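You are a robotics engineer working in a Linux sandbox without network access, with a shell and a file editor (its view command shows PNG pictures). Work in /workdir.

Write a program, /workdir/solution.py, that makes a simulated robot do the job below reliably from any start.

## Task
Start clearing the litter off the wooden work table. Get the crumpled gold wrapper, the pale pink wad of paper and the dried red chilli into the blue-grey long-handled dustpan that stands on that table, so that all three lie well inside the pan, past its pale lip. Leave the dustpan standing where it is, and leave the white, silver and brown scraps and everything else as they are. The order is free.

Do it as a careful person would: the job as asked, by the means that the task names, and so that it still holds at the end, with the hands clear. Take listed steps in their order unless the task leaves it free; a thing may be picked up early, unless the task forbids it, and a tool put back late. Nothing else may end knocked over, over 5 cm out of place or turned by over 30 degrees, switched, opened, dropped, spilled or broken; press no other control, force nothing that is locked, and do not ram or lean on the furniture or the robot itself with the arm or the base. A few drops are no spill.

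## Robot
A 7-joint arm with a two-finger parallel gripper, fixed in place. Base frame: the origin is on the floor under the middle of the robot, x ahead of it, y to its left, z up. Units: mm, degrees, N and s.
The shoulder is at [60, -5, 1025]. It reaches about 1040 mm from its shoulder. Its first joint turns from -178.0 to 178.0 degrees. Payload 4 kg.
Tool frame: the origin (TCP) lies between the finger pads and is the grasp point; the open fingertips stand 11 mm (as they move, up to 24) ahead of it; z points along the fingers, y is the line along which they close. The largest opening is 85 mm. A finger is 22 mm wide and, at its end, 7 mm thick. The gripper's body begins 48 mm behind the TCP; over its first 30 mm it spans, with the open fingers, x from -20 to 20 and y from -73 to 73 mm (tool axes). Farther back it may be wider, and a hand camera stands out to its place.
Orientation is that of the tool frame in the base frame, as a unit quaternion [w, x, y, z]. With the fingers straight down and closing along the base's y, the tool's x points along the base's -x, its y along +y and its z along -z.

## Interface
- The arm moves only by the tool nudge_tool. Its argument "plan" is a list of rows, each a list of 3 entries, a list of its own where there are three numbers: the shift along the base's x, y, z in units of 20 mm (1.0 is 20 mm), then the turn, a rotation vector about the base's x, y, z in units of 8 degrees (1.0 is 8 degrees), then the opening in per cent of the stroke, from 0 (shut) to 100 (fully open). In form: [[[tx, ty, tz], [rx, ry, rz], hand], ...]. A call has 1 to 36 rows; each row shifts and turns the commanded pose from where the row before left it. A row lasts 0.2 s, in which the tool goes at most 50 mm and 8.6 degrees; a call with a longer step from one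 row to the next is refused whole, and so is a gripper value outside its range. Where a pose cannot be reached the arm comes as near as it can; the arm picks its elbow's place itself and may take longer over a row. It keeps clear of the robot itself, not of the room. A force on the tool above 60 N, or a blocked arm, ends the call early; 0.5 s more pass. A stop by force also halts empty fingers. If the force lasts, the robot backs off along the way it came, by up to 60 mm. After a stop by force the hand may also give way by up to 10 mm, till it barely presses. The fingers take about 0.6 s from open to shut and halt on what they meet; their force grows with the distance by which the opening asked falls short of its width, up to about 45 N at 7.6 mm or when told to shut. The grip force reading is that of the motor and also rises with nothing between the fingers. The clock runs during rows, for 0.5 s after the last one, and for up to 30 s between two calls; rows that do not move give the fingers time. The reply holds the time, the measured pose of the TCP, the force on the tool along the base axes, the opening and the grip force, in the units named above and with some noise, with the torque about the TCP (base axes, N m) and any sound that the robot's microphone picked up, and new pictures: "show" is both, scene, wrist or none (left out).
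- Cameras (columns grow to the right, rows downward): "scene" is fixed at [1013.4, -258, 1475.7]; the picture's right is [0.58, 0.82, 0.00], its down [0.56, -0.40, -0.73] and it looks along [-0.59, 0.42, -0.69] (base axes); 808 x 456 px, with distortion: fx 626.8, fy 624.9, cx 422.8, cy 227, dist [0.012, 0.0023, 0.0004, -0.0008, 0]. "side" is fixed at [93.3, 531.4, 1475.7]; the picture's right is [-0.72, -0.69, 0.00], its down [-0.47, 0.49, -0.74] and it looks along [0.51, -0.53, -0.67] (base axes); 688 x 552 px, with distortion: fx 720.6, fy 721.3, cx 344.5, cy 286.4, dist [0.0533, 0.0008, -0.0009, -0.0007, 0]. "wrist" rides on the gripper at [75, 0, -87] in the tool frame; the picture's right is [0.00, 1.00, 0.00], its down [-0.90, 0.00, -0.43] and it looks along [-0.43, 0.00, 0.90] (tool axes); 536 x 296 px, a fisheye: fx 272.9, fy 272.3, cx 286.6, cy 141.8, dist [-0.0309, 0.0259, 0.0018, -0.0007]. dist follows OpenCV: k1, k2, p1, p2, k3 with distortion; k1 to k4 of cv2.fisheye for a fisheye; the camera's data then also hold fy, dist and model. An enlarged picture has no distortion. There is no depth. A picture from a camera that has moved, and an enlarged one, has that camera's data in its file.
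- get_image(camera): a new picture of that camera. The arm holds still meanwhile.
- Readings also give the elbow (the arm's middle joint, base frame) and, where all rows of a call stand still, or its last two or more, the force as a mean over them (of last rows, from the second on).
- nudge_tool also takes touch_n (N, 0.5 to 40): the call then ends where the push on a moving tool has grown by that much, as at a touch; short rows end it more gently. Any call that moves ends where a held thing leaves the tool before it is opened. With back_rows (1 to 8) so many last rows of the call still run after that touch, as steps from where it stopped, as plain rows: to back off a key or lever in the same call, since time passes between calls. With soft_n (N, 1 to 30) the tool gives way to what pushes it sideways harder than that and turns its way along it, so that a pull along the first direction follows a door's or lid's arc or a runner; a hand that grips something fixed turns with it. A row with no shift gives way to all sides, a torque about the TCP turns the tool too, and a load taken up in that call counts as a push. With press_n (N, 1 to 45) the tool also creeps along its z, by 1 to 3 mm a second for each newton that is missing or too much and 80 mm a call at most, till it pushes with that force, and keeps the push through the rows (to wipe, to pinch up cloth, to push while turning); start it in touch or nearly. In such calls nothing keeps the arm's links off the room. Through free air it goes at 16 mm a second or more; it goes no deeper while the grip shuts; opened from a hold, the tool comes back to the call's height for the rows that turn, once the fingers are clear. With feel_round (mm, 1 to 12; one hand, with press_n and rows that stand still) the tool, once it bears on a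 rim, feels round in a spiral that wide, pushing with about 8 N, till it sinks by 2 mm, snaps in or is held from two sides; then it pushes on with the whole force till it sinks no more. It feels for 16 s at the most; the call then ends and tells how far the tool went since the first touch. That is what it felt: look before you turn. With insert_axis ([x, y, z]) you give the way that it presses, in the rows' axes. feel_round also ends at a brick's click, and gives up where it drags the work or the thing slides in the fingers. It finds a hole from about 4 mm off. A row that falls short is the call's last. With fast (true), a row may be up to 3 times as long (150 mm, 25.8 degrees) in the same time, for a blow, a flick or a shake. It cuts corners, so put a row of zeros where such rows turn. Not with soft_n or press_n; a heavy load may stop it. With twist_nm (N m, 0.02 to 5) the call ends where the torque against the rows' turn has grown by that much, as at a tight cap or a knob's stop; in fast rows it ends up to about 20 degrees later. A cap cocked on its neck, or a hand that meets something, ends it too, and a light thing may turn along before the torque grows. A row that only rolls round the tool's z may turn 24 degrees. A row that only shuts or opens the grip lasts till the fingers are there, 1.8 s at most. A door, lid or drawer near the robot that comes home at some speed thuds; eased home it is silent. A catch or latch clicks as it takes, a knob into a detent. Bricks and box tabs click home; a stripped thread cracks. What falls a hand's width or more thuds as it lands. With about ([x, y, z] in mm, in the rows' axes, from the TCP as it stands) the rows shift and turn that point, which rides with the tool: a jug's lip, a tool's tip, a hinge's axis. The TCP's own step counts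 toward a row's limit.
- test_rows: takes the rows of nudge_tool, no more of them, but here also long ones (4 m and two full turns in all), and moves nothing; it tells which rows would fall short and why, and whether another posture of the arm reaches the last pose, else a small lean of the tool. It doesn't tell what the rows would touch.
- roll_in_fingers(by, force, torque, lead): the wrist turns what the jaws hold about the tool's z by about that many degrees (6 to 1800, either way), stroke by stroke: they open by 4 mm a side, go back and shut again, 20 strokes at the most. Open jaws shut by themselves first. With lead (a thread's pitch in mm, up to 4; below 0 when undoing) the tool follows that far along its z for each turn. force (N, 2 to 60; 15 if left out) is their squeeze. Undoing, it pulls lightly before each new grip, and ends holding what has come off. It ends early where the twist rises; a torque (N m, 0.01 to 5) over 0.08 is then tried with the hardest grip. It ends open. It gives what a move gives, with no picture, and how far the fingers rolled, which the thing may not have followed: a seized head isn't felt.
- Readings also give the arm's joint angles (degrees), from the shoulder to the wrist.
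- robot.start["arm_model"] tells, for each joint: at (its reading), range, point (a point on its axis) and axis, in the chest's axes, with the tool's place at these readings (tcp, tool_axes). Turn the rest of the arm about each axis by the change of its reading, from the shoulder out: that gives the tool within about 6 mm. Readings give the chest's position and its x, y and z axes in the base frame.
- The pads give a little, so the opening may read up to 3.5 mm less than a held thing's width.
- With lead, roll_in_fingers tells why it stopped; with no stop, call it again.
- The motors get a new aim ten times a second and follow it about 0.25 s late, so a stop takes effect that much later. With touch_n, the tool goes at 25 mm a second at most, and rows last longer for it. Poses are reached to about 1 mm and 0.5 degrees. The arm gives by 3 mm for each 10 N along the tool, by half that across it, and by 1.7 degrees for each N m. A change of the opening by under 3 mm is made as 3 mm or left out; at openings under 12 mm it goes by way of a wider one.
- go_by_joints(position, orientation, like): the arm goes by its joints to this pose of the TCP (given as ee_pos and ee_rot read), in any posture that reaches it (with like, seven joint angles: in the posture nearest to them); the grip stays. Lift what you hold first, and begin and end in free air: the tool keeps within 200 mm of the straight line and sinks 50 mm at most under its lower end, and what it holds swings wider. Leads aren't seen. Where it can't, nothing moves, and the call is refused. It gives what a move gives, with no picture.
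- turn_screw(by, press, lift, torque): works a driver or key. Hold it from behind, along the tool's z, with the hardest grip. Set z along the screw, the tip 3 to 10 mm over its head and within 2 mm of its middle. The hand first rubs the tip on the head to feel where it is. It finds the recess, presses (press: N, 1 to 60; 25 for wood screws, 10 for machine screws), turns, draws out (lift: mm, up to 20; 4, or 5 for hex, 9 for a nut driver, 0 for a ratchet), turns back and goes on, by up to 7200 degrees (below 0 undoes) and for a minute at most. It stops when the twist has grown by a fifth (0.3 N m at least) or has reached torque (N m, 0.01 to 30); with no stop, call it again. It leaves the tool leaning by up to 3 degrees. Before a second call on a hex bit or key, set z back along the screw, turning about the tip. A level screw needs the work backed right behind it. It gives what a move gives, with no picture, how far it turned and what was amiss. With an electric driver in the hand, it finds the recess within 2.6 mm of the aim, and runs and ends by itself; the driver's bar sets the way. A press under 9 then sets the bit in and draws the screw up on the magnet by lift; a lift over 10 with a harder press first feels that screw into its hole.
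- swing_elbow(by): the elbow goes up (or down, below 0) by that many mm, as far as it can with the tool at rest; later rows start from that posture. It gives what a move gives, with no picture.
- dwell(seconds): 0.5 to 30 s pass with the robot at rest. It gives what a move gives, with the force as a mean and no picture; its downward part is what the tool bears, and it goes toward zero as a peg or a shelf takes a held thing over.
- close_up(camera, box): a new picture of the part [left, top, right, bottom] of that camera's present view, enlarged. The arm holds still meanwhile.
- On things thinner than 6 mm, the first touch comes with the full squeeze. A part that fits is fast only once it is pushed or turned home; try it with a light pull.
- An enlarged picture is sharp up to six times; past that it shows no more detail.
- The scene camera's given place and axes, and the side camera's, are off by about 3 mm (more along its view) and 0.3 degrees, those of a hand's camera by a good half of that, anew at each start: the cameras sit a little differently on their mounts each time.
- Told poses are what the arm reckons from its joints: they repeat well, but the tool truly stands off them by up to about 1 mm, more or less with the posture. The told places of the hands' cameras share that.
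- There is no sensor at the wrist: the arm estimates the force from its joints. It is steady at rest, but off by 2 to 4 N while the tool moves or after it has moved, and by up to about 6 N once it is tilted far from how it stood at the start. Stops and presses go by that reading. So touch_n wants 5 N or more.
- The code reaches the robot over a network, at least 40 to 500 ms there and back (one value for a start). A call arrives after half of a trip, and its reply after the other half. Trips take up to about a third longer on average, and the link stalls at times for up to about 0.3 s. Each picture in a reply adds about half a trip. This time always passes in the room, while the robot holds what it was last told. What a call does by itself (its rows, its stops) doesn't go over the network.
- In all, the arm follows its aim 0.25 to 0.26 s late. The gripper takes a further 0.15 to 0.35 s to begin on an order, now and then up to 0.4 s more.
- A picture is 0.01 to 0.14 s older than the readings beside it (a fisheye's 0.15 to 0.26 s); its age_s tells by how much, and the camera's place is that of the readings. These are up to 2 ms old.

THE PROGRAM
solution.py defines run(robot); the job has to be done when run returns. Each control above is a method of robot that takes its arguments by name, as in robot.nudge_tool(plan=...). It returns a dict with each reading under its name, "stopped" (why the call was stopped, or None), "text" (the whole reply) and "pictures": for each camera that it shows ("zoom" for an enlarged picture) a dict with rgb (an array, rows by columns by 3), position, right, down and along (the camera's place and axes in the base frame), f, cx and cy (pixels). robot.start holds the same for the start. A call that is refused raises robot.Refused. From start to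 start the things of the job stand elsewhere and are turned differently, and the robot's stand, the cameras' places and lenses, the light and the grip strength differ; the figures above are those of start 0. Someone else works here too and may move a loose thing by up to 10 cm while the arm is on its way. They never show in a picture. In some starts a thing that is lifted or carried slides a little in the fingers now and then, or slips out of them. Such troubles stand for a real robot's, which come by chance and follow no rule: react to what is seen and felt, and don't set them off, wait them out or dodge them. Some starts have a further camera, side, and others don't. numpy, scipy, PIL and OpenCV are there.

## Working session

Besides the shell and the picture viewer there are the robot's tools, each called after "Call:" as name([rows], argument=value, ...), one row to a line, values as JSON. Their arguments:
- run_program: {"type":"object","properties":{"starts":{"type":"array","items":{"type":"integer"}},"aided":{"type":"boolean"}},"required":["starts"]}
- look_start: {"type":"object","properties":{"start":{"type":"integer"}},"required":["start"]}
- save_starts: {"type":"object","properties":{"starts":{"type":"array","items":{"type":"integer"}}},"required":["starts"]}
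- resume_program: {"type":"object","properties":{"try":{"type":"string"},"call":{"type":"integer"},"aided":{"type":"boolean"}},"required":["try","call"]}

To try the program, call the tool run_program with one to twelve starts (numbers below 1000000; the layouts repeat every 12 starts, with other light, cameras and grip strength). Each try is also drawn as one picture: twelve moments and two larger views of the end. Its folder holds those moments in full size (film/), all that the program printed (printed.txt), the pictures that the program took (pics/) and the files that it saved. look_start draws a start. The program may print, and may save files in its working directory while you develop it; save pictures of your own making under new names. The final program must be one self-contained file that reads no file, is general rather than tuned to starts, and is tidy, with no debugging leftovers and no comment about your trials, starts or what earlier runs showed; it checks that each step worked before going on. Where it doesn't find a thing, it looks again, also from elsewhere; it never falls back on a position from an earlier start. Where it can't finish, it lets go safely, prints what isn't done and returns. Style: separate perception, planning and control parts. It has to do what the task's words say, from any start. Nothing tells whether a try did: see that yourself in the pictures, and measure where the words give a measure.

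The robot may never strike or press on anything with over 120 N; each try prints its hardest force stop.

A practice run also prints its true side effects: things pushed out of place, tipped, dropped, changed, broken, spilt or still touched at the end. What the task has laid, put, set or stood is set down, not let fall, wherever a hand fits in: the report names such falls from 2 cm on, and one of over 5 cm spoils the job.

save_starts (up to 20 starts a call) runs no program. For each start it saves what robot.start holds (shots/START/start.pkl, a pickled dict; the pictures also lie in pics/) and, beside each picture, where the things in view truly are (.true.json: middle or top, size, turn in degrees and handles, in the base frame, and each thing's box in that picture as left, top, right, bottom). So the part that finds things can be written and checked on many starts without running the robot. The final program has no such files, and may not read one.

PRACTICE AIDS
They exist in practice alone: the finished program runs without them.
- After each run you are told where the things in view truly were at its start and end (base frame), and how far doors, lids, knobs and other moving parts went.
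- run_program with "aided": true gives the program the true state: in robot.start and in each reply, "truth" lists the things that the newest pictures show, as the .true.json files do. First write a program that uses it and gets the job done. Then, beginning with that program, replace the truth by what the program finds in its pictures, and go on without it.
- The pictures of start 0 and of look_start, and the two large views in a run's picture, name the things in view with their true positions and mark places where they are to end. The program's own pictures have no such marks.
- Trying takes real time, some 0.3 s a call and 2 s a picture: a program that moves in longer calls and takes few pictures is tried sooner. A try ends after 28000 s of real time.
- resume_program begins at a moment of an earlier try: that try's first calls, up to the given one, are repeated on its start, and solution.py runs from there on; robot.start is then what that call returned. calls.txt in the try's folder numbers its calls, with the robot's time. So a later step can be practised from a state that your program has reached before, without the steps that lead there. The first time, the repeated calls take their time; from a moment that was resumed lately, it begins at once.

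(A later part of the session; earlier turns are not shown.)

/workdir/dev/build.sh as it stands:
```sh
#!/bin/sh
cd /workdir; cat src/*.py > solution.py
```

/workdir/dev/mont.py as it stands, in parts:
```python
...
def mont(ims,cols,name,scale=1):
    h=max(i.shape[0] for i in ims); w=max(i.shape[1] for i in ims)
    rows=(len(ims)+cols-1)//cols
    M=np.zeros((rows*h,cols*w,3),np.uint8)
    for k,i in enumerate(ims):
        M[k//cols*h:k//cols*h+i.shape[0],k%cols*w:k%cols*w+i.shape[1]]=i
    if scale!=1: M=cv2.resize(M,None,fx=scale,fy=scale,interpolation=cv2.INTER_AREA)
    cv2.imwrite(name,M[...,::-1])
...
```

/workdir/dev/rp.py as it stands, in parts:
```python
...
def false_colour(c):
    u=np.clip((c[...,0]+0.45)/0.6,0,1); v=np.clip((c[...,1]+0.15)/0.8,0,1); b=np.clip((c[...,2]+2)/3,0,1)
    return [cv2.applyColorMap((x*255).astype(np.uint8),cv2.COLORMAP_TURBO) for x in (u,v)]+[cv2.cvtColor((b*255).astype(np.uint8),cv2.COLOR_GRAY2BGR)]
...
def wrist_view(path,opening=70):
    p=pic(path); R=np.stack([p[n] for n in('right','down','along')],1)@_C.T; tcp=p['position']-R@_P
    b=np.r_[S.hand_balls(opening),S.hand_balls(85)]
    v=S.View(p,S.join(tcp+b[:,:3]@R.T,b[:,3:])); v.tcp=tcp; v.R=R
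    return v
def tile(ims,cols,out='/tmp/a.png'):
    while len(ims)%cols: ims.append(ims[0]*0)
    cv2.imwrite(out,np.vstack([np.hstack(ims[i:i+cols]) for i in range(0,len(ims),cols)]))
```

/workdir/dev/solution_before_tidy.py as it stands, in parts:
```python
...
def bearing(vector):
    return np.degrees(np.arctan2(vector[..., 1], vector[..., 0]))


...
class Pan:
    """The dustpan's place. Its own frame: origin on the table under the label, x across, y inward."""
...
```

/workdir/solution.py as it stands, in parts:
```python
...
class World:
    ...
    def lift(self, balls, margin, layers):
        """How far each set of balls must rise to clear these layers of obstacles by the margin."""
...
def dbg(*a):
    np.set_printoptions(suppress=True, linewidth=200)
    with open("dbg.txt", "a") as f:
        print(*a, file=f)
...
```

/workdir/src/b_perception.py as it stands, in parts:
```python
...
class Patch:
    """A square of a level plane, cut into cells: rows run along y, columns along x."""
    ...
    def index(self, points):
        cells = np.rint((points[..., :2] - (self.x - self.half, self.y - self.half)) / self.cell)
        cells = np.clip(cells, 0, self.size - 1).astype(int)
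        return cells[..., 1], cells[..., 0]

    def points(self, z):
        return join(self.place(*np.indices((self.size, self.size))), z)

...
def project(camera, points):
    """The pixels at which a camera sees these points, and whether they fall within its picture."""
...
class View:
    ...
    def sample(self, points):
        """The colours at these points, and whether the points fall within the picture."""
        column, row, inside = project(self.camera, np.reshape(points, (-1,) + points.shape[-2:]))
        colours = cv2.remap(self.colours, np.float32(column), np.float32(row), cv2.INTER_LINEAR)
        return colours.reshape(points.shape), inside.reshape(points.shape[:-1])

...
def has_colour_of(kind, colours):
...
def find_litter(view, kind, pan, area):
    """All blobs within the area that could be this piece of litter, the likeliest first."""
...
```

Call:
run_program(starts=[200,203,205,206,207,210], aided=true)

```text
start 200: the program ran to its end; ended at 373 s after 225 calls; force stops 0; side effects: none; picture: runs/029_start200/film.png
truly, at the start (base frame, mm): paper wad middle [613.0, -71.0, 793.0], turned 179.0 degrees; blue dustpan top [601.0, 361.0, 783.0], turned -45.0 degrees; toffee wrapper middle [216.0, 402.0, 791.0], turned -140.0 degrees; dried chilli middle [461.0, 192.0, 786.0], turned -81.0 degrees; paper scrap middle [753.0, 88.0, 781.0], its own corners [[778.0, 79.0, 780.0], [766.0, 101.0, 783.0], [733.0, 116.0, 786.0], [741.0, 61.0, 780.0]], 100% lying open; blue dustpan middle [634.0, 394.0, 1223.0], turned -45.0 degrees; seed husk middle [764.0, 226.0, 783.0], turned 73.0 degrees
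truly, at the end (base frame, mm): paper wad middle [615.0, -74.0, 793.0], turned 174.0 degrees; blue dustpan top [601.0, 361.0, 783.0], turned -45.0 degrees; toffee wrapper middle [203.0, 402.0, 791.0], turned 138.0 degrees; dried chilli middle [468.0, 196.0, 786.0], turned -55.0 degrees; foil shred middle [460.0, 488.0, 783.0], turned -68.0 degrees; blue dustpan middle [634.0, 394.0, 1223.0], turned -45.0 degrees; seed husk middle [764.0, 226.0, 783.0], turned 73.0 degrees; paper scrap middle [753.0, 88.0, 781.0], its own corners [[778.0, 79.0, 780.0], [766.0, 101.0, 783.0], [733.0, 116.0, 786.0], [741.0, 61.0, 780.0]], 100% lying open; paper wad middle [332.0, 530.0, 796.0], turned 10.0 degrees; bristles middle [693.0, 543.0, 810.0], turned to -0.9 degrees (shut -50.0, open 50.0); bristles middle [693.0, 543.0, 790.0], turned to 0.0 degrees (shut -50.0, open 50.0)
truly, parts that move: grey bin lid button slides from 0 (shut) to 4 (open) mm: -0 at the start, -0 to -0 on the way, -0 at the end; bristles turns from -50 (shut) to 50 (open) degrees: -0.9 at the start, -0.9 to -0.9 on the way, -0.9 at the end; bristles turns from -50 (shut) to 50 (open) degrees: 0 at the start, 0 to 0 on the way, 0 at the end

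start 203: the program ran to its end; ended at 360 s after 230 calls; force stops 0; side effects: none; picture: runs/029_start203/film.png
truly, at the start (base frame, mm): paper wad middle [819.0, 109.0, 793.0], turned 126.0 degrees; blue dustpan top [636.0, 325.0, 783.0], turned -45.0 degrees; toffee wrapper middle [319.0, 291.0, 791.0], turned 19.0 degrees; dried chilli middle [316.0, 159.0, 786.0], turned 92.0 degrees; paper wad middle [368.0, 495.0, 796.0], turned 10.0 degrees; foil shred middle [495.0, 453.0, 783.0], turned -68.0 degrees; blue dustpan middle [669.0, 358.0, 1223.0], turned -45.0 degrees; grey bin lid button middle [538.0, 616.0, 1079.0], slid to -0.0 (shut 0.0, open 4.0); left work table drawer middle [505.0, 211.0, 662.0], slid to 0.0 (shut 0.0, open 330.0)
truly, at the end (base frame, mm): paper wad middle [833.0, 102.0, 793.0], turned 158.0 degrees; blue dustpan top [636.0, 325.0, 783.0], turned -45.0 degrees; toffee wrapper middle [318.0, 282.0, 791.0], turned -71.0 degrees; dried chilli middle [323.0, 158.0, 786.0], turned 69.0 degrees; left work table drawer middle [505.0, 211.0, 662.0], slid to 0.0 (shut 0.0, open 330.0); paper wad middle [368.0, 495.0, 796.0], turned 10.0 degrees; foil shred middle [495.0, 453.0, 783.0], turned -68.0 degrees
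truly, parts that move: grey bin lid button slides from 0 (shut) to 4 (open) mm: -0 at the start, -0 to -0 on the way, -0 at the end; left work table drawer slides from 0 (shut) to 330 (open) mm: 0 at the start, 0 to 0 on the way, 0 at the end; bristles turns from -50 (shut) to 50 (open) degrees: -0.9 at the start, -0.9 to -0.9 on the way, -0.9 at the end; bristles turns from -50 (shut) to 50 (open) degrees: 0 at the start, 0 to 0 on the way, 0 at the end; bristles turns from -50 (shut) to 50 (open) degrees: -0.9 at the start, -0.9 to -0.9 on the way, -0.9 at the end

start 205: the program ran to its end; ended at 375 s after 222 calls; force stops 0; side effects: none; picture: runs/029_start205/film.png
truly, at the start (base frame, mm): paper wad middle [622.0, 112.0, 793.0], turned 113.0 degrees; blue dustpan top [636.0, 396.0, 783.0], turned -45.0 degrees; toffee wrapper middle [361.0, 181.0, 791.0], turned -87.0 degrees; dried chilli middle [426.0, 314.0, 786.0], turned 48.0 degrees; blue dustpan middle [669.0, 429.0, 1223.0], turned -45.0 degrees; paper scrap middle [788.0, 123.0, 781.0], its own corners [[814.0, 115.0, 780.0], [802.0, 136.0, 783.0], [768.0, 151.0, 786.0], [776.0, 97.0, 780.0]], 100% lying open
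truly, at the end (base frame, mm): paper wad middle [632.0, 112.0, 793.0], turned 135.0 degrees; blue dustpan top [636.0, 396.0, 783.0], turned -45.0 degrees; toffee wrapper middle [576.0, 138.0, 791.0], turned -98.0 degrees; dried chilli middle [427.0, 310.0, 786.0], turned 37.0 degrees; foil shred middle [495.0, 523.0, 783.0], turned -68.0 degrees; paper wad middle [368.0, 566.0, 796.0], turned 10.0 degrees; blue dustpan middle [669.0, 429.0, 1223.0], turned -45.0 degrees; seed husk middle [799.0, 262.0, 783.0], turned 73.0 degrees; paper scrap middle [788.0, 123.0, 781.0], its own corners [[814.0, 115.0, 780.0], [802.0, 136.0, 783.0], [768.0, 151.0, 786.0], [776.0, 97.0, 780.0]], 100% lying open; bristles middle [729.0, 578.0, 810.0], turned to -0.9 degrees (shut -50.0, open 50.0); bristles middle [729.0, 578.0, 790.0], turned to 0.0 degrees (shut -50.0, open 50.0)
truly, parts that move: grey bin lid button slides from 0 (shut) to 4 (open) mm: -0 at the start, -0 to -0 on the way, -0 at the end; grey bin lid turns from 0 (shut) to 92 (open) degrees: 0.8 at the start, 0.8 to 0.8 on the way, 0.8 at the end; bristles turns from -50 (shut) to 50 (open) degrees: -0.9 at the start, -0.9 to -0.9 on the way, -0.9 at the end; bristles turns from -50 (shut) to 50 (open) degrees: 0 at the start, 0 to 0 on the way, 0 at the end

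start 206: the program ran to its end; ended at 366 s after 226 calls; force stops 0; side effects: none; picture: runs/029_start206/film.png
truly, at the start (base frame, mm): paper wad middle [604.0, -95.0, 793.0], turned -94.0 degrees; blue dustpan top [672.0, 361.0, 783.0], turned -45.0 degrees; toffee wrapper middle [553.0, 229.0, 791.0], turned -85.0 degrees; dried chilli middle [447.0, 146.0, 786.0], turned 23.0 degrees
truly, at the end (base frame, mm): paper wad middle [606.0, -94.0, 793.0], turned -122.0 degrees; blue dustpan top [672.0, 361.0, 783.0], turned -45.0 degrees; toffee wrapper middle [485.0, 128.0, 791.0], turned -105.0 degrees; dried chilli middle [453.0, 86.0, 786.0], turned -1.0 degrees; paper scrap middle [824.0, 88.0, 781.0], its own corners [[849.0, 79.0, 780.0], [837.0, 101.0, 783.0], [803.0, 116.0, 786.0], [812.0, 61.0, 780.0]], 100% lying open; foil shred middle [530.0, 488.0, 783.0], turned -68.0 degrees; seed husk middle [834.0, 226.0, 783.0], turned 73.0 degrees
truly, parts that move: bristles turns from -50 (shut) to 50 (open) degrees: -0.9 at the start, -0.9 to -0.9 on the way, -0.9 at the end; bristles turns from -50 (shut) to 50 (open) degrees: 0 at the start, 0 to 0 on the way, 0 at the end; bristles turns from -50 (shut) to 50 (open) degrees: -0.9 at the start, -0.9 to -0.9 on the way, -0.9 at the end; bristles turns from -50 (shut) to 50 (open) degrees: 0 at the start, 0 to 0 on the way, 0 at the end

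start 207: the program ran to its end; ended at 364 s after 231 calls; force stops 0; side effects: none; picture: runs/029_start207/film.png
truly, at the start (base frame, mm): paper wad middle [514.0, -474.0, 793.0], turned 136.0 degrees; blue dustpan top [680.0, -270.0, 783.0], turned -90.0 degrees; toffee wrapper middle [333.0, 62.0, 791.0], turned -9.0 degrees; dried chilli middle [389.0, -497.0, 786.0], turned 74.0 degrees; blue dustpan middle [727.0, -270.0, 1223.0], turned -90.0 degrees; paper scrap middle [595.0, -570.0, 781.0], its own corners [[607.0, -594.0, 780.0], [613.0, -570.0, 783.0], [600.0, -536.0, 786.0], [568.0, -580.0, 780.0]], 100% lying open; foil shred middle [670.0, -80.0, 783.0], turned -113.0 degrees
truly, at the end (base frame, mm): paper wad middle [515.0, -474.0, 793.0], turned 132.0 degrees; blue dustpan top [680.0, -270.0, 783.0], turned -90.0 degrees; toffee wrapper middle [327.0, 76.0, 791.0], turned 85.0 degrees; dried chilli middle [385.0, -498.0, 786.0], turned 100.0 degrees; paper scrap middle [595.0, -570.0, 781.0], its own corners [[607.0, -594.0, 780.0], [613.0, -570.0, 783.0], [600.0, -536.0, 786.0], [568.0, -580.0, 780.0]], 100% lying open; seed husk middle [700.0, -480.0, 783.0], turned 28.0 degrees; milk biscuit wrapper middle [750.0, -700.0, 797.0], turned -176.0 degrees
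truly, parts that move: grey bin lid button slides from 0 (shut) to 4 (open) mm: -0 at the start, -0 to -0 on the way, -0 at the end; bristles turns from -50 (shut) to 50 (open) degrees: -0.9 at the start, -0.9 to -0.9 on the way, -0.9 at the end; bristles turns from -50 (shut) to 50 (open) degrees: 0 at the start, 0 to 0 on the way, 0 at the end; bristles turns from -50 (shut) to 50 (open) degrees: -0.9 at the start, -0.9 to -0.9 on the way, -0.9 at the end

start 210: the program ran to its end; ended at 370 s after 224 calls; force stops 0; side effects: none; picture: runs/029_start210/film.png
truly, at the start (base frame, mm): paper wad middle [665.0, -139.0, 793.0], turned -106.0 degrees; blue dustpan top [636.0, 325.0, 783.0], turned -45.0 degrees; toffee wrapper middle [234.0, 230.0, 791.0], turned -168.0 degrees; dried chilli middle [326.0, 120.0, 786.0], turned -24.0 degrees
truly, at the end (base frame, mm): paper wad middle [668.0, -138.0, 793.0], turned -87.0 degrees; blue dustpan top [636.0, 325.0, 783.0], turned -45.0 degrees; toffee wrapper middle [243.0, 221.0, 791.0], turned -75.0 degrees; dried chilli middle [327.0, 126.0, 786.0], turned 1.0 degrees; paper wad middle [368.0, 495.0, 796.0], turned 10.0 degrees; foil shred middle [495.0, 453.0, 783.0], turned -68.0 degrees
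truly, parts that move: grey bin lid button slides from 0 (shut) to 4 (open) mm: -0 at the start, -0 to -0 on the way, -0 at the end
```

```bash
cd /workdir && for s in 200 203 205 206 207 210; do echo == $s; grep EXP runs/029_start$s/dbg.txt | sed 's/EXP //; s/ q2.5//' | cut -c1-230; done
```

```text
== 200
rapper a15 pre(-0,-3,80 y24 t5 w85.0) tip1.3 c57 f20 shut(-1,-5,8 y25 t6 w60.1) lift(-1,-5,9 y25 t6 w60.1) out(-2,-5,9 y25 t6 w59.7) back(-1,-4,9 y25 t6 w59.7) OK
rapper a15 pre(-3,-3,82 y24 t5 w85.0) tip2.1 c57 f18 shut(-3,-5,10 y25 t6 w60.1) lift(-2,-5,10 y25 t6 w60.1) out(-3,-5,9 y24 t6 w60.1) back(-3,-5,10 y25 t6 w60.1) OK
rapper a15 pre(-3,-4,84 y23 t5 w85.0) tip1.1 c57 f18 shut(-3,-4,9 y23 t5 w59.7) lift(-2,-4,9 y23 t5 w59.7) out(-3,-5,8 y23 t5 w59.7) back(-3,-5,9 y24 t6 w59.7) OK
rapper a15 pre(-1,-3,83 y25 t5 w84.6) tip1.9 c57 f18 shut(-1,-5,10 y26 t6 w60.1) lift(-1,-5,9 y26 t6 w60.1) out(-1,-4,9 y26 t6 w60.1) back(-1,-5,10 y26 t6 w60.1) OK
rapper a15 pre(-3,-0,83 y24 t5 w85.0) tip2.2 c57 f20 shut(-2,-5,10 y25 t6 w60.1) lift(-3,-5,10 y25 t6 w60.1) out(-3,-3,9 y17 t10 w59.7) back(-4,-3,9 y17 t10 w59.7) OK
rapper a15 pre(-3,-3,83 y23 t5 w85.0) tip1.8 c57 f17 shut(-4,-4,10 y23 t5 w59.7) lift(-3,-5,10 y23 t5 w59.7) out(-3,-4,9 y23 t5 w59.7) back(-4,-5,9 y23 t5 w59.7) OK
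nk wad a90 q9 pre(3,2,86 y-84 t0 w60.1) tip0.3 c0 f36 shut(5,1,12 y-85 t1 w21.8) lift(9,-0,10 y85 t13 w20.7) out(9,0,10 y84 t13 w20.7) back(9,0,10 y85 t14 w20.7) OK
chilli a90 q9 pre(19,1,94 y-85 t0 w29.2) tip0.0 c0 f35 shut(18,1,19 y-87 t0 w13.7) lift(18,1,18 y-87 t0 w13.7) out(17,1,18 y-86 t0 w13.7) back(17,1,19 y-86 t1 w13.7) OK
== 203
rapper a15 pre(-2,5,86 y28 t5 w85.1) tip1.5 c57 f18 shut(-4,5,9 y28 t6 w60.4) lift(-4,5,9 y28 t6 w60.4) out(-4,4,8 y28 t10 w60.4) back(-4,5,9 y28 t8 w60.4) OK
rapper a15 pre(2,6,82 y19 t5 w85.1) tip1.7 c56 f17 shut(1,5,9 y19 t6 w59.3) lift(1,4,9 y19 t6 w59.3) out(1,4,8 y18 t5 w59.3) back(2,5,9 y19 t6 w59.3) OK
rapper a15 pre(-2,6,82 y27 t5 w85.1) tip0.9 c57 f19 shut(-1,5,8 y27 t6 w60.0) lift(-0,5,7 y27 t6 w60.0) out(-0,5,8 y27 t6 w60.0) back(-1,5,7 y27 t6 w60.0) OK
rapper a15 pre(-1,6,82 y27 t5 w85.1) tip1.3 c57 f18 shut(-3,4,8 y28 t5 w60.4) lift(-2,5,8 y28 t5 w60.4) out(-2,5,8 y27 t6 w60.4) back(-3,4,8 y27 t5 w60.4) OK
rapper a15 pre(-3,5,81 y30 t5 w85.1) tip1.1 c57 f17 shut(-4,5,8 y30 t5 w60.4) lift(-5,5,8 y30 t5 w60.4) out(-5,4,8 y30 t6 w60.4) back(-5,5,7 y30 t5 w60.4) OK
rapper a15 pre(-4,5,82 y29 t5 w85.1) tip1.2 c57 f19 shut(-5,5,8 y30 t6 w60.4) lift(-4,4,8 y30 t6 w60.4) out(-5,5,9 y30 t6 w60.4) back(-5,4,8 y29 t5 w60.4) OK
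nk wad a90 q9 pre(3,5,88 y-70 t0 w64.0) tip1.9 c0 f34 shut(0,3,15 y-80 t1 w21.7) lift(0,3,15 y-80 t1 w21.7) out(0,3,16 y-77 t15 w21.7) back(-0,3,15 y-79 t8 w21.7) OK
chilli a90 q9 pre(19,2,93 y-85 t0 w44.5) tip0.2 c0 f40 shut(19,1,17 y-88 t0 w13.7) lift(19,0,18 y-87 t0 w13.7) out(19,1,18 y-87 t0 w13.7) back(19,1,18 y-88 t1 w13.7) OK
== 205
rapper a15 pre(0,6,78 y29 t5 w85.3) tip1.1 c57 f18 shut(1,5,9 y28 t5 w60.3) lift(1,5,9 y28 t5 w60.3) LOST in row 11: the held t
rapper a15 pre(-3,5,82 y31 t5 w75.9) tip1.6 c56 f20 shut(-3,5,9 y32 t5 w60.3) lift(-3,5,9 y32 t5 w60.3) out(-3,5,8 y31 t5 w60.3) back(-3,4,8 y31 t5 w60.3) OK
rapper a15 pre(-3,5,83 y32 t5 w85.3) tip1.9 c57 f18 shut(-3,5,10 y32 t6 w60.3) lift(-3,5,9 y32 t6 w60.3) out(-3,4,9 y32 t6 w60.3) back(-3,5,9 y32 t6 w60.3) OK
rapper a15 pre(-2,5,83 y33 t5 w85.3) tip1.1 c57 f18 shut(-3,5,9 y33 t5 w60.3) lift(-3,5,8 y33 t5 w60.3) out(-2,5,7 y25 t9 w59.3) LOST ...empty
rapper a15 pre(-2,6,83 y29 t5 w85.3) tip1.7 c57 f18 shut(-3,5,9 y29 t6 w60.3) lift(-3,4,9 y29 t6 w60.3) out(-3,5,9 y30 t6 w60.3) back(-4,5,9 y30 t6 w60.3) OK
rapper a15 pre(-1,6,83 y28 t5 w75.9) tip1.6 c56 f19 shut(-1,5,9 y27 t6 w60.3) lift(-1,5,9 y27 t6 w60.3) out(-0,5,8 y28 t6 w60.3) back(-1,5,7 y24 t13 w58.5) OK
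nk wad a90 q9 pre(5,6,86 y-77 t0 w49.1) tip1.5 c0 f35 shut(5,3,13 y-78 t0 w21.6) lift(6,4,17 y-77 t7 w22.1) out(6,4,17 y-77 t7 w22.1) back(6,3,17 y-77 t7 w22.1) OK
chilli a90 q9 pre(17,2,93 y-86 t0 w43.7) tip1.1 c0 f40 shut(19,0,20 y-88 t0 w13.5) lift(19,0,19 y-88 t0 w13.5) out(16,1,19 y-87 t0 w13.5) back(16,0,20 y-87 t0 w13.5) OK
== 206
rapper a15 pre(-5,3,88 y32 t5 w85.3) tip1.1 c57 f17 shut(-5,5,9 y32 t6 w60.5) lift(-5,5,9 y32 t6 w60.5) out(-5,5,8 y32 t6 w60.5) back(-5,4,8 y33 t6 w60.5) OK
rapper a15 pre(-3,4,83 y31 t5 w85.3) tip1.3 c57 f18 shut(-2,4,9 y32 t6 w60.5) lift(-2,5,8 y32 t6 w60.5) out(-2,5,8 y32 t5 w60.5) LOST in row 11: the held t
rapper a15 pre(-3,3,82 y31 t5 w85.3) tip0.9 c57 f18 shut(-3,5,9 y31 t6 w60.5) lift(-2,5,8 y31 t6 w60.5) LOST in row 11: the held t
rapper a15 pre(1,4,74 y42 t20 w85.3) tip0.2 c0 f34 shut(41,33,10 y-62 t25 w14.0) lift(43,27,55 y-58 t5 w14.0) out(-87,63,56 y-88 t5 w14.0) back(50,6,55 y-83 t5 w14.0) OK
rapper a15 pre(-2,1,82 y37 t5 w85.3) tip1.4 c57 f17 shut(-2,4,9 y38 t5 w61.2) lift(-2,4,9 y38 t5 w61.2) out(-2,4,8 y38 t5 w61.2) back(-1,5,6 y30 t10 w60.1) OK
rapper a15 pre(-4,3,83 y28 t5 w85.3) tip1.2 c57 f17 shut(-3,5,8 y28 t6 w60.5) lift(-3,5,9 y28 t6 w60.5) out(-2,5,8 y28 t6 w60.5) back(-2,5,8 y29 t6 w60.5) OK
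nk wad a90 q9 pre(2,0,86 y-88 t0 w58.7) tip1.4 c0 f32 shut(2,1,12 y-90 t1 w22.0) lift(2,-0,12 y-90 t1 w22.0) out(2,0,12 y-90 t2 w22.0) back(2,1,12 y-83 t8 w21.6) OK
chilli a90 q9 pre(19,0,93 y-86 t0 w43.2) tip0.2 c0 f39 shut(18,0,19 y-87 t0 w13.7) lift(19,1,19 y-87 t0 w13.7) out(19,1,19 y-87 t0 w13.7) back(18,1,18 y-87 t1 w13.7) OK
== 207
rapper a15 pre(-6,-1,85 y22 t5 w85.3) tip1.0 c53 f16 shut(-6,-4,9 y23 t6 w59.5) lift(-6,-5,8 y23 t6 w59.5) out(-6,-5,9 y23 t6 w59.5) back(-6,-5,9 y23 t6 w59.5) OK
rapper a15 pre(-4,-1,83 y23 t5 w85.3) tip1.9 c53 f17 shut(-5,-5,9 y24 t7 w59.5) lift(-6,-5,10 y24 t7 w59.5) out(-5,-5,10 y24 t7 w59.5) back(-5,-5,10 y24 t7 w59.5) OK
rapper a15 pre(-4,-0,83 y23 t5 w85.3) tip1.0 c53 f22 shut(-4,-5,9 y24 t6 w59.5) lift(-5,-5,8 y24 t6 w59.5) out(-4,-5,8 y24 t6 w59.5) back(-4,-4,9 y24 t6 w59.5) OK
rapper a15 pre(-3,-1,83 y23 t5 w84.7) tip1.7 c53 f22 shut(-2,-5,10 y24 t6 w59.5) lift(-3,-5,9 y24 t6 w59.5) out(-3,-5,9 y23 t6 w59.5) back(-3,-5,10 y23 t6 w59.5) OK
rapper a15 pre(-8,-2,83 y20 t5 w85.3) tip1.8 c53 f17 shut(-7,-4,9 y21 t6 w59.2) lift(-8,-4,9 y21 t6 w59.2) out(-7,-4,9 y20 t6 w59.2) back(-8,-5,9 y21 t5 w59.2) OK
rapper a15 pre(-7,-2,82 y21 t5 w85.3) tip1.7 c53 f18 shut(-7,-5,10 y20 t5 w59.2) lift(-7,-5,9 y20 t5 w59.2) out(-6,-5,9 y21 t5 w59.2) back(-7,-5,9 y21 t6 w59.2) OK
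nk wad a90 q9 pre(2,2,86 y83 t0 w66.6) tip1.8 c13 f25 shut(1,-0,13 y-89 t1 w22.4) lift(2,0,13 y-89 t1 w22.4) out(1,0,13 y89 t4 w22.4) back(1,-0,12 y90 t4 w22.4) OK
chilli a90 q9 pre(-21,3,94 y-86 t0 w42.8) tip0.3 c0 f28 shut(-20,-1,18 y-87 t0 w13.9) lift(-20,-1,18 y-87 t0 w13.9) out(-20,-1,17 y-87 t0 w13.9) back(-20,-1,18 y-87 t0 w13.9) OK
== 210
rapper a15 pre(-8,5,90 y33 t5 w85.1) tip2.0 c57 f19 shut(-8,5,10 y35 t5 w60.8) lift(-8,5,9 y35 t5 w60.8) out(-9,5,10 y35 t5 w60.8) back(-9,5,9 y34 t5 w60.8) OK
rapper a15 pre(-3,5,83 y31 t5 w85.1) tip1.6 c57 f17 shut(-4,5,9 y31 t6 w60.4) lift(-4,5,9 y31 t6 w60.4) out(-4,5,9 y31 t6 w60.4) back(-4,5,9 y31 t6 w60.4) OK
rapper a15 pre(-4,3,82 y28 t5 w85.1) tip2.5 c57 f17 shut(-4,5,10 y29 t6 w60.4) lift(-4,5,10 y29 t6 w60.4) out(-5,5,10 y29 t5 w60.4) back(-4,5,10 y29 t6 w60.4) OK
rapper a15 pre(-3,3,83 y27 t5 w84.7) tip0.9 c57 f18 shut(-2,5,9 y28 t5 w60.4) lift(-2,4,8 y28 t6 w60.4) out(-3,5,9 y28 t5 w60.4) back(-3,4,9 y28 t6 w60.4) OK
rapper a15 pre(-4,3,83 y36 t5 w85.1) tip1.3 c57 f17 shut(-4,4,9 y37 t5 w61.2) lift(-3,4,9 y37 t5 w61.2) out(-4,4,8 y37 t5 w61.2) back(-4,4,8 y37 t5 w61.2) OK
rapper a15 pre(-5,4,83 y36 t5 w85.1) tip1.3 c57 f19 shut(-4,4,9 y36 t5 w60.8) lift(-4,5,8 y36 t5 w60.8) out(-4,4,9 y36 t5 w60.8) back(-4,4,8 y35 t5 w60.8) OK
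nk wad a90 q9 pre(-4,0,86 y85 t0 w63.5) tip0.8 c0 f36 shut(-5,1,10 y83 t16 w20.1) lift(-5,1,9 y83 t16 w20.1) out(-5,1,9 y83 t16 w20.1) back(-5,1,10 y83 t16 w20.1) OK
chilli a90 q9 pre(16,1,94 y-86 t0 w43.7) tip0.6 c0 f39 shut(17,1,19 y-87 t0 w13.7) lift(18,1,20 y-86 t0 w13.7) out(18,1,19 y-86 t0 w13.7) back(18,1,19 y-87 t0 w13.7) OK
```

```bash
cd /workdir && diff <(sed -n '/^class Driver/,/^class Job/p' runs/025_start11/solution.py) <(sed -n '/^class Driver/,/^class Job/p' runs/029_start200/solution.py) | cut -c1-200; tail -c 6000 runs/025_start11/solution.py | grep -n "TRIAL\|^N \|^N=\|HOME" | head; python3 - <<'E'
import glob,re
for f in sorted(glob.glob('runs/025_*/dbg.txt')):
    n=s=0
    for l in open(f):
        m=re.search(r'w([\d.]+) c.*lift([\d.]+) carry([\d.]+)',l)
        if m:
            a,b,c=map(float,m.groups()); n+=1; s+= (a!=b)+(b!=c)
    print(f,n,s)
E
cat runs/027_start206/calls.txt | awk '{printf "%s:%s:%s ", $1,$2,substr($4,1,1)}'; echo; ls runs/027_start206/pics | grep png | tr '\n' ' '; cat dev/mont.py
```

```text
27c27,30
<             reply = self.robot.nudge_tool(plan=rows, **options)
---
>             try:
>                 reply = self.robot.nudge_tool(plan=rows, **options)
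>             except self.robot.Refused as refusal:
>                 raise Setback(f"the move was refused: {refusal}") from refusal
28a32
>             dbg("   send", round(reply["time"], 1), len(rows), "cmd", round(self.opening, 1), "w", reply["gripper_width"], "f", reply["gripper_force"], self.state.pose.round(), reply["stopped"], lis
44:HOME=(0,-250)
45:N=24
47:def TRIAL(rng,n,t):
69:    home = job.pan.to_base(np.array([*HOME, 0.]))
82:            ang, lag, tip, toss = TRIAL(rng, n, t0)
runs/025_start11/dbg.txt 24 5
runs/025_start23/dbg.txt 24 0
runs/025_start35/dbg.txt 24 0
runs/025_start47/dbg.txt 24 0
1:5.8:n 2:6.0:g 3:6.4:g 4:11.6:n 5:11.8:g 6:13.8:n 7:14.0:g 8:16.2:n 9:22.2:n 10:23.9:n 11:25.4:n 12:26.7:n 13:28.1:n 14:29.6:n 15:31.4:n 16:32.7:n 17:33.9:n 18:35.4:n 19:37.4:n 20:37.6:g 21:42.8:n 22:43.0:g 23:47.3:n 24:48.6:n 25:50.0:n 26:51.9:n 27:52.1:g 28:56.2:n 29:56.4:g 30:58.7:n 31:58.8:g 32:61.1:n 33:67.4:n 34:68.6:n 35:69.7:n 36:70.9:n 37:72.0:n 38:73.0:n 39:74.6:n 40:76.2:n 41:77.2:n 42:78.3:n 43:80.3:n 44:80.5:g 45:84.2:n 46:84.3:g 47:84.7:g 48:88.9:n 49:90.2:n 50:91.7:n 51:93.5:n 52:93.7:g 53:94.0:g 54:99.2:n 55:99.3:g 56:101.9:n 57:102.1:g 58:107.9:n 59:114.0:n 60:115.3:n 61:116.7:n 62:118.2:n 63:119.5:n 64:120.9:n 65:122.4:n 66:123.7:n 67:125.2:n 68:126.5:n 69:127.6:n 70:128.6:n 71:129.7:n 72:130.8:n 73:131.8:n 74:132.9:n 75:134.5:n 76:135.9:n 77:137.4:n 78:139.4:n 79:139.6:g 80:144.4:n 81:144.6:g 82:146.8:n 83:147.0:g 84:149.1:n 85:150.4:n 86:156.2:n 87:157.5:n 88:159.0:n 89:160.4:n 90:161.7:n 91:162.9:n 92:164.2:n 93:165.4:n 94:167.7:n 95:168.8:n 96:170.2:n 97:172.0:n 98:173.6:n 99:175.1:n 100:177.1:n 101:177.3:g 102:184.8:n 103:185.0:g 104:189.3:n 105:190.6:n 106:192.2:n 107:194.1:n 108:197.7:n 109:197.8:g 
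000_scene.png 000_side.png 000_wrist.png 003_wrist.png 004_scene.png 007_wrist.png 009_wrist.png 025_scene.png 028_scene.png 034_scene.png 036_wrist.png 039_wrist.png 055_scene.png 057_scene.png 058_side.png 064_scene.png 065_side.png 068_wrist.png 070_wrist.png 097_scene.png 099_wrist.png 101_wrist.png 123_scene.png 125_scene.png 132_wrist.png import pickle,cv2,numpy as np,sys
def mont(ims,cols,name,scale=1):
    h=max(i.shape[0] for i in ims); w=max(i.shape[1] for i in ims)
    rows=(len(ims)+cols-1)//cols
    M=np.zeros((rows*h,cols*w,3),np.uint8)
    for k,i in enumerate(ims):
        M[k//cols*h:k//cols*h+i.shape[0],k%cols*w:k%cols*w+i.shape[1]]=i
    if scale!=1: M=cv2.resize(M,None,fx=scale,fy=scale,interpolation=cv2.INTER_AREA)
    cv2.imwrite(name,M[...,::-1])
if __name__=='__main__':
    D=[pickle.load(open(f'shots/{s}/start.pkl','rb')) for s in range(20)]
    for c in ['scene','side','wrist']:
        ims=[]
        for s,d in enumerate(D):
            if c in d['pictures']:
                i=d['pictures'][c]['rgb'].copy(); cv2.putText(i,str(s),(5,25),0,0.9,(255,255,0),2); ims.append(i)
        print(c,len(ims))
        for k in range(0,len(ims),6 if c!='wrist' else 12):
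            mont(ims[k:k+(6 if c!='wrist' else 12)],2 if c=='scene' else 3,f'dev/m_{c}_{k}.png')
    for s,d in enumerate(D):
        print(s,d['ee_pos'],d['ee_rot'],d.get('chest position'),{c:(p['position'],p['rgb'].shape,p['f']) for c,p in d['pictures'].items()})
```

```bash
cd /workdir && python3 - <<'E'
import cv2,sys
sys.path.insert(0,'dev')
from mont import mont
ims=[]
for n in ['068_wrist','070_wrist','099_wrist','101_wrist','064_scene','097_scene']:
    i=cv2.imread(f'runs/027_start206/pics/{n}.png')[...,::-1].copy(); i=cv2.resize(i,(600,338)); cv2.putText(i,n,(5,20),0,0.6,(255,255,0),2); ims.append(i)
mont(ims,2,'dev/w.png')
E
```

```text
(no output)
```

View /workdir/dev/w.png

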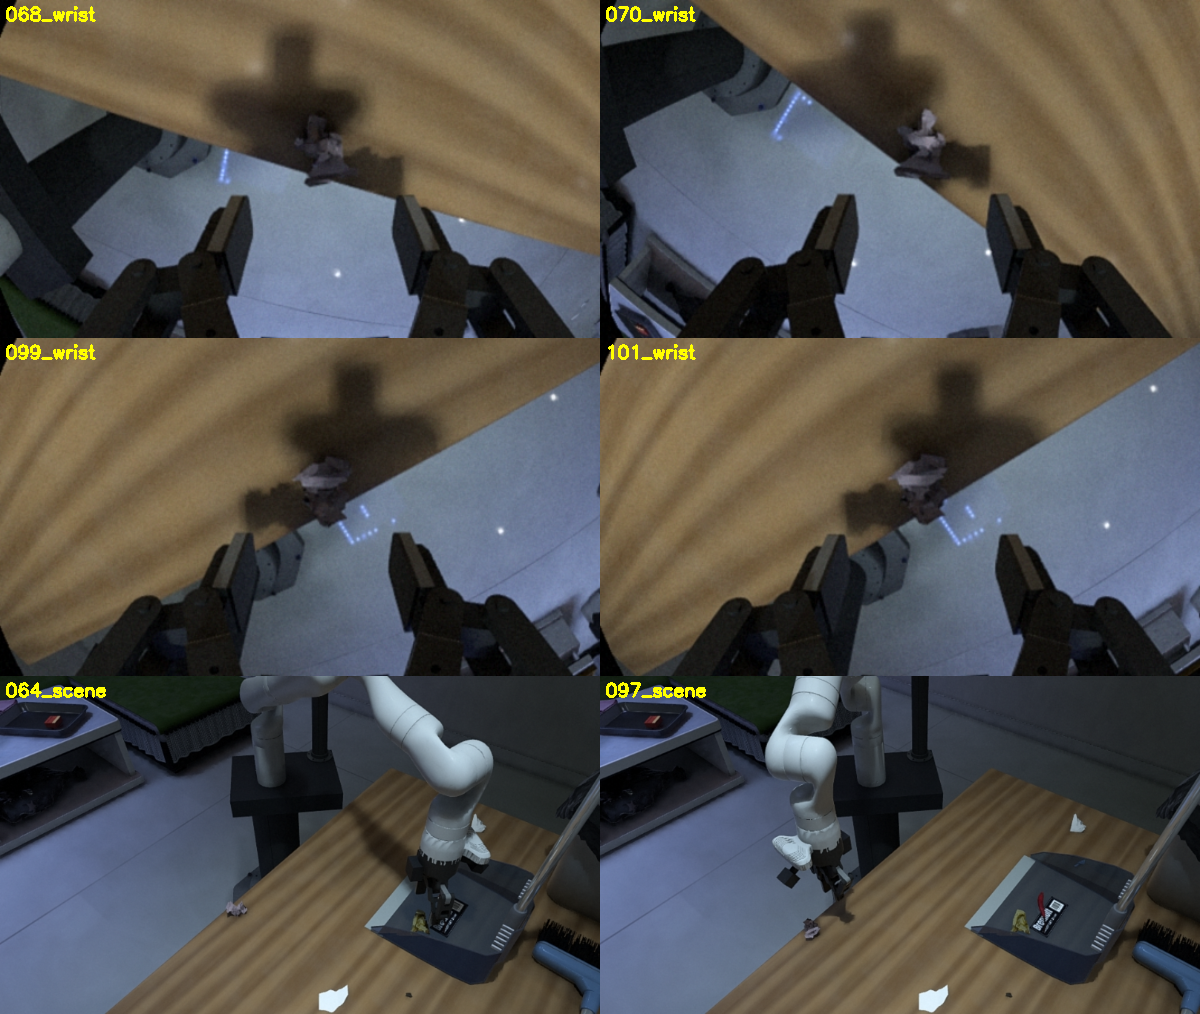

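```bash
cd /workdir && cat dev/rp.py; cat runs/027_start206/pics/070_wrist.json; grep -n "^look pink\|^grip\|^felt" runs/028_start206/dbg.txt
```

```text
import json, cv2, numpy as np, sys
sys.path.insert(0,'/workdir'); sys.path.insert(0,'/workdir/dev')
import solution as S
def pic(path):
    j=json.load(open(path[:-4]+'.json'))
    p={k:(np.array(v,float) if isinstance(v,list) else v) for k,v in j.items()}
    p['rgb']=cv2.imread(path)[...,::-1].copy()
    return p
def false_colour(c):
    u=np.clip((c[...,0]+0.45)/0.6,0,1); v=np.clip((c[...,1]+0.15)/0.8,0,1); b=np.clip((c[...,2]+2)/3,0,1)
    return [cv2.applyColorMap((x*255).astype(np.uint8),cv2.COLORMAP_TURBO) for x in (u,v)]+[cv2.cvtColor((b*255).astype(np.uint8),cv2.COLOR_GRAY2BGR)]
import pickle, glob
_d=pickle.load(open('/workdir/shots/0/start.pkl','rb')); _arm=S.Arm(_d); _st=S.State.read(_d,_arm); _w=_d['pictures']['wrist']; _ax=S.tool_axes(_st.pose)
_C=np.stack([_w[n]@_ax for n in('right','down','along')],1); _P=(_w['position']-_st.pose[:3])@_ax
def wrist_view(path,opening=70):
    p=pic(path); R=np.stack([p[n] for n in('right','down','along')],1)@_C.T; tcp=p['position']-R@_P
    b=np.r_[S.hand_balls(opening),S.hand_balls(85)]
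    v=S.View(p,S.join(tcp+b[:,:3]@R.T,b[:,3:])); v.tcp=tcp; v.R=R
    return v
def tile(ims,cols,out='/tmp/a.png'):
    while len(ims)%cols: ims.append(ims[0]*0)
    cv2.imwrite(out,np.vstack([np.hstack(ims[i:i+cols]) for i in range(0,len(ims),cols)]))
{"position": [609.2, -21.5, 966.6], "right": [0.9965, -0.083, 0.0049], "down": [-0.077, -0.8983, 0.4326], "along": [-0.0315, -0.4315, -0.9016], "f": 272.9, "cx": 286.6, "cy": 141.8, "fy": 272.3, "dist": [-0.0309, 0.0259, 0.0018, -0.0007], "model": "fisheye", "age_s": 0.248}15:felt 780.2057169455304 True [433.4 138.2 802.2  28.4   0.3   0.1]
25:grip 13.7 [433.7 138.1 804.7  28.4   0.2   0.1] 90 -90 0 38.8
46:felt 780.4 True [551.8 232.9 790.9  35.6  -0.   -0. ]
55:grip 60.5 [552.5 232.7 799.8  35.6  -0.   -0. ] 15 15 57.0 18.0
71:look pink wad [604.5 -96.4 793.4] 82 0.97 shift 3.2 op 62 cost 3.2
74:look pink wad [602.1 -95.8 793.4] 112 0.99 shift 2.5 op 57 cost 2.8
78:felt 780.2587846649166 True [601.9 -95.9 797.2 112.3  -0.3  -0.1]
95:grip 21.2 [601.5 -95.6 805.5 112.3   0.4   0.4] 90 -90 0 34.3
```

```bash
cd /workdir && sh dev/build.sh && cat > dev/t25.py <<'E'
from rp import *
pan=S.Pan(672,361,780.4,-45)
ims=[]
for path in ['runs/027_start206/pics/068_wrist.png','runs/027_start206/pics/070_wrist.png','runs/027_start206/pics/099_wrist.png','runs/027_start206/pics/101_wrist.png']:
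    v=wrist_view(path,60)
    c=v.tcp+75*v.R[:,2]
    area=S.Patch(c[0],c[1],180,1.2)
    f=S.find_litter(v,S.WAD,pan,area)
    print(path[-13:],'tcp',v.tcp.round(),'head',S.bearing(v.R[:,0]).round(),[(s.centre.round(),round(s.axis),round(s.quality,2),len(s.cells)*1.44) for s in f])
    a=S.Patch(c[0],c[1],50,0.33); P=a.points(793.4)
    col,row,_=S.project(v.camera,P)
    im=cv2.remap(np.clip(v.camera['rgb'][...,::-1]*2.0,0,255).astype(np.uint8),np.float32(col),np.float32(row),cv2.INTER_CUBIC)
    cc,_=v.sample(P)
    m=S.has_colour_of(S.WAD,cc)
    im2=im.copy(); im2[m]=(0,255,0)
    im3=im.copy()
    if f:
        r,q=a.index(f[0].cells); im3[r,q]=(0,255,255)
    r,q=a.index(np.array([604.,-95])); cv2.circle(im3,(int(q),int(r)),3,(0,0,255),-1)
    ims+=[im,im2,im3]+false_colour(cc)[:2]
tile(ims,5,'dev/w.png')
E
cd dev && sed -i 's#runs/027#/workdir/runs/027#g; s#dev/w.png#/workdir/dev/w.png#' t25.py && python3 t25.py
```

```text
068_wrist.png tcp [605. -93. 878.] head 63.0 [(array([604., -96., 793.]), 81, np.float64(0.97), 888.48)]
070_wrist.png tcp [603. -96. 879.] head 85.0 [(array([604., -96., 793.]), 89, np.float64(0.99), 967.68)]
099_wrist.png tcp [ 652. -142.  879.] head 14.0 [(array([ 651., -146.,  793.]), -167, np.float64(0.99), 1028.1599999999999)]
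101_wrist.png tcp [ 650. -145.  879.] head 12.0 [(array([ 651., -147.,  793.]), -169, np.float64(0.99), 1038.24)]
```

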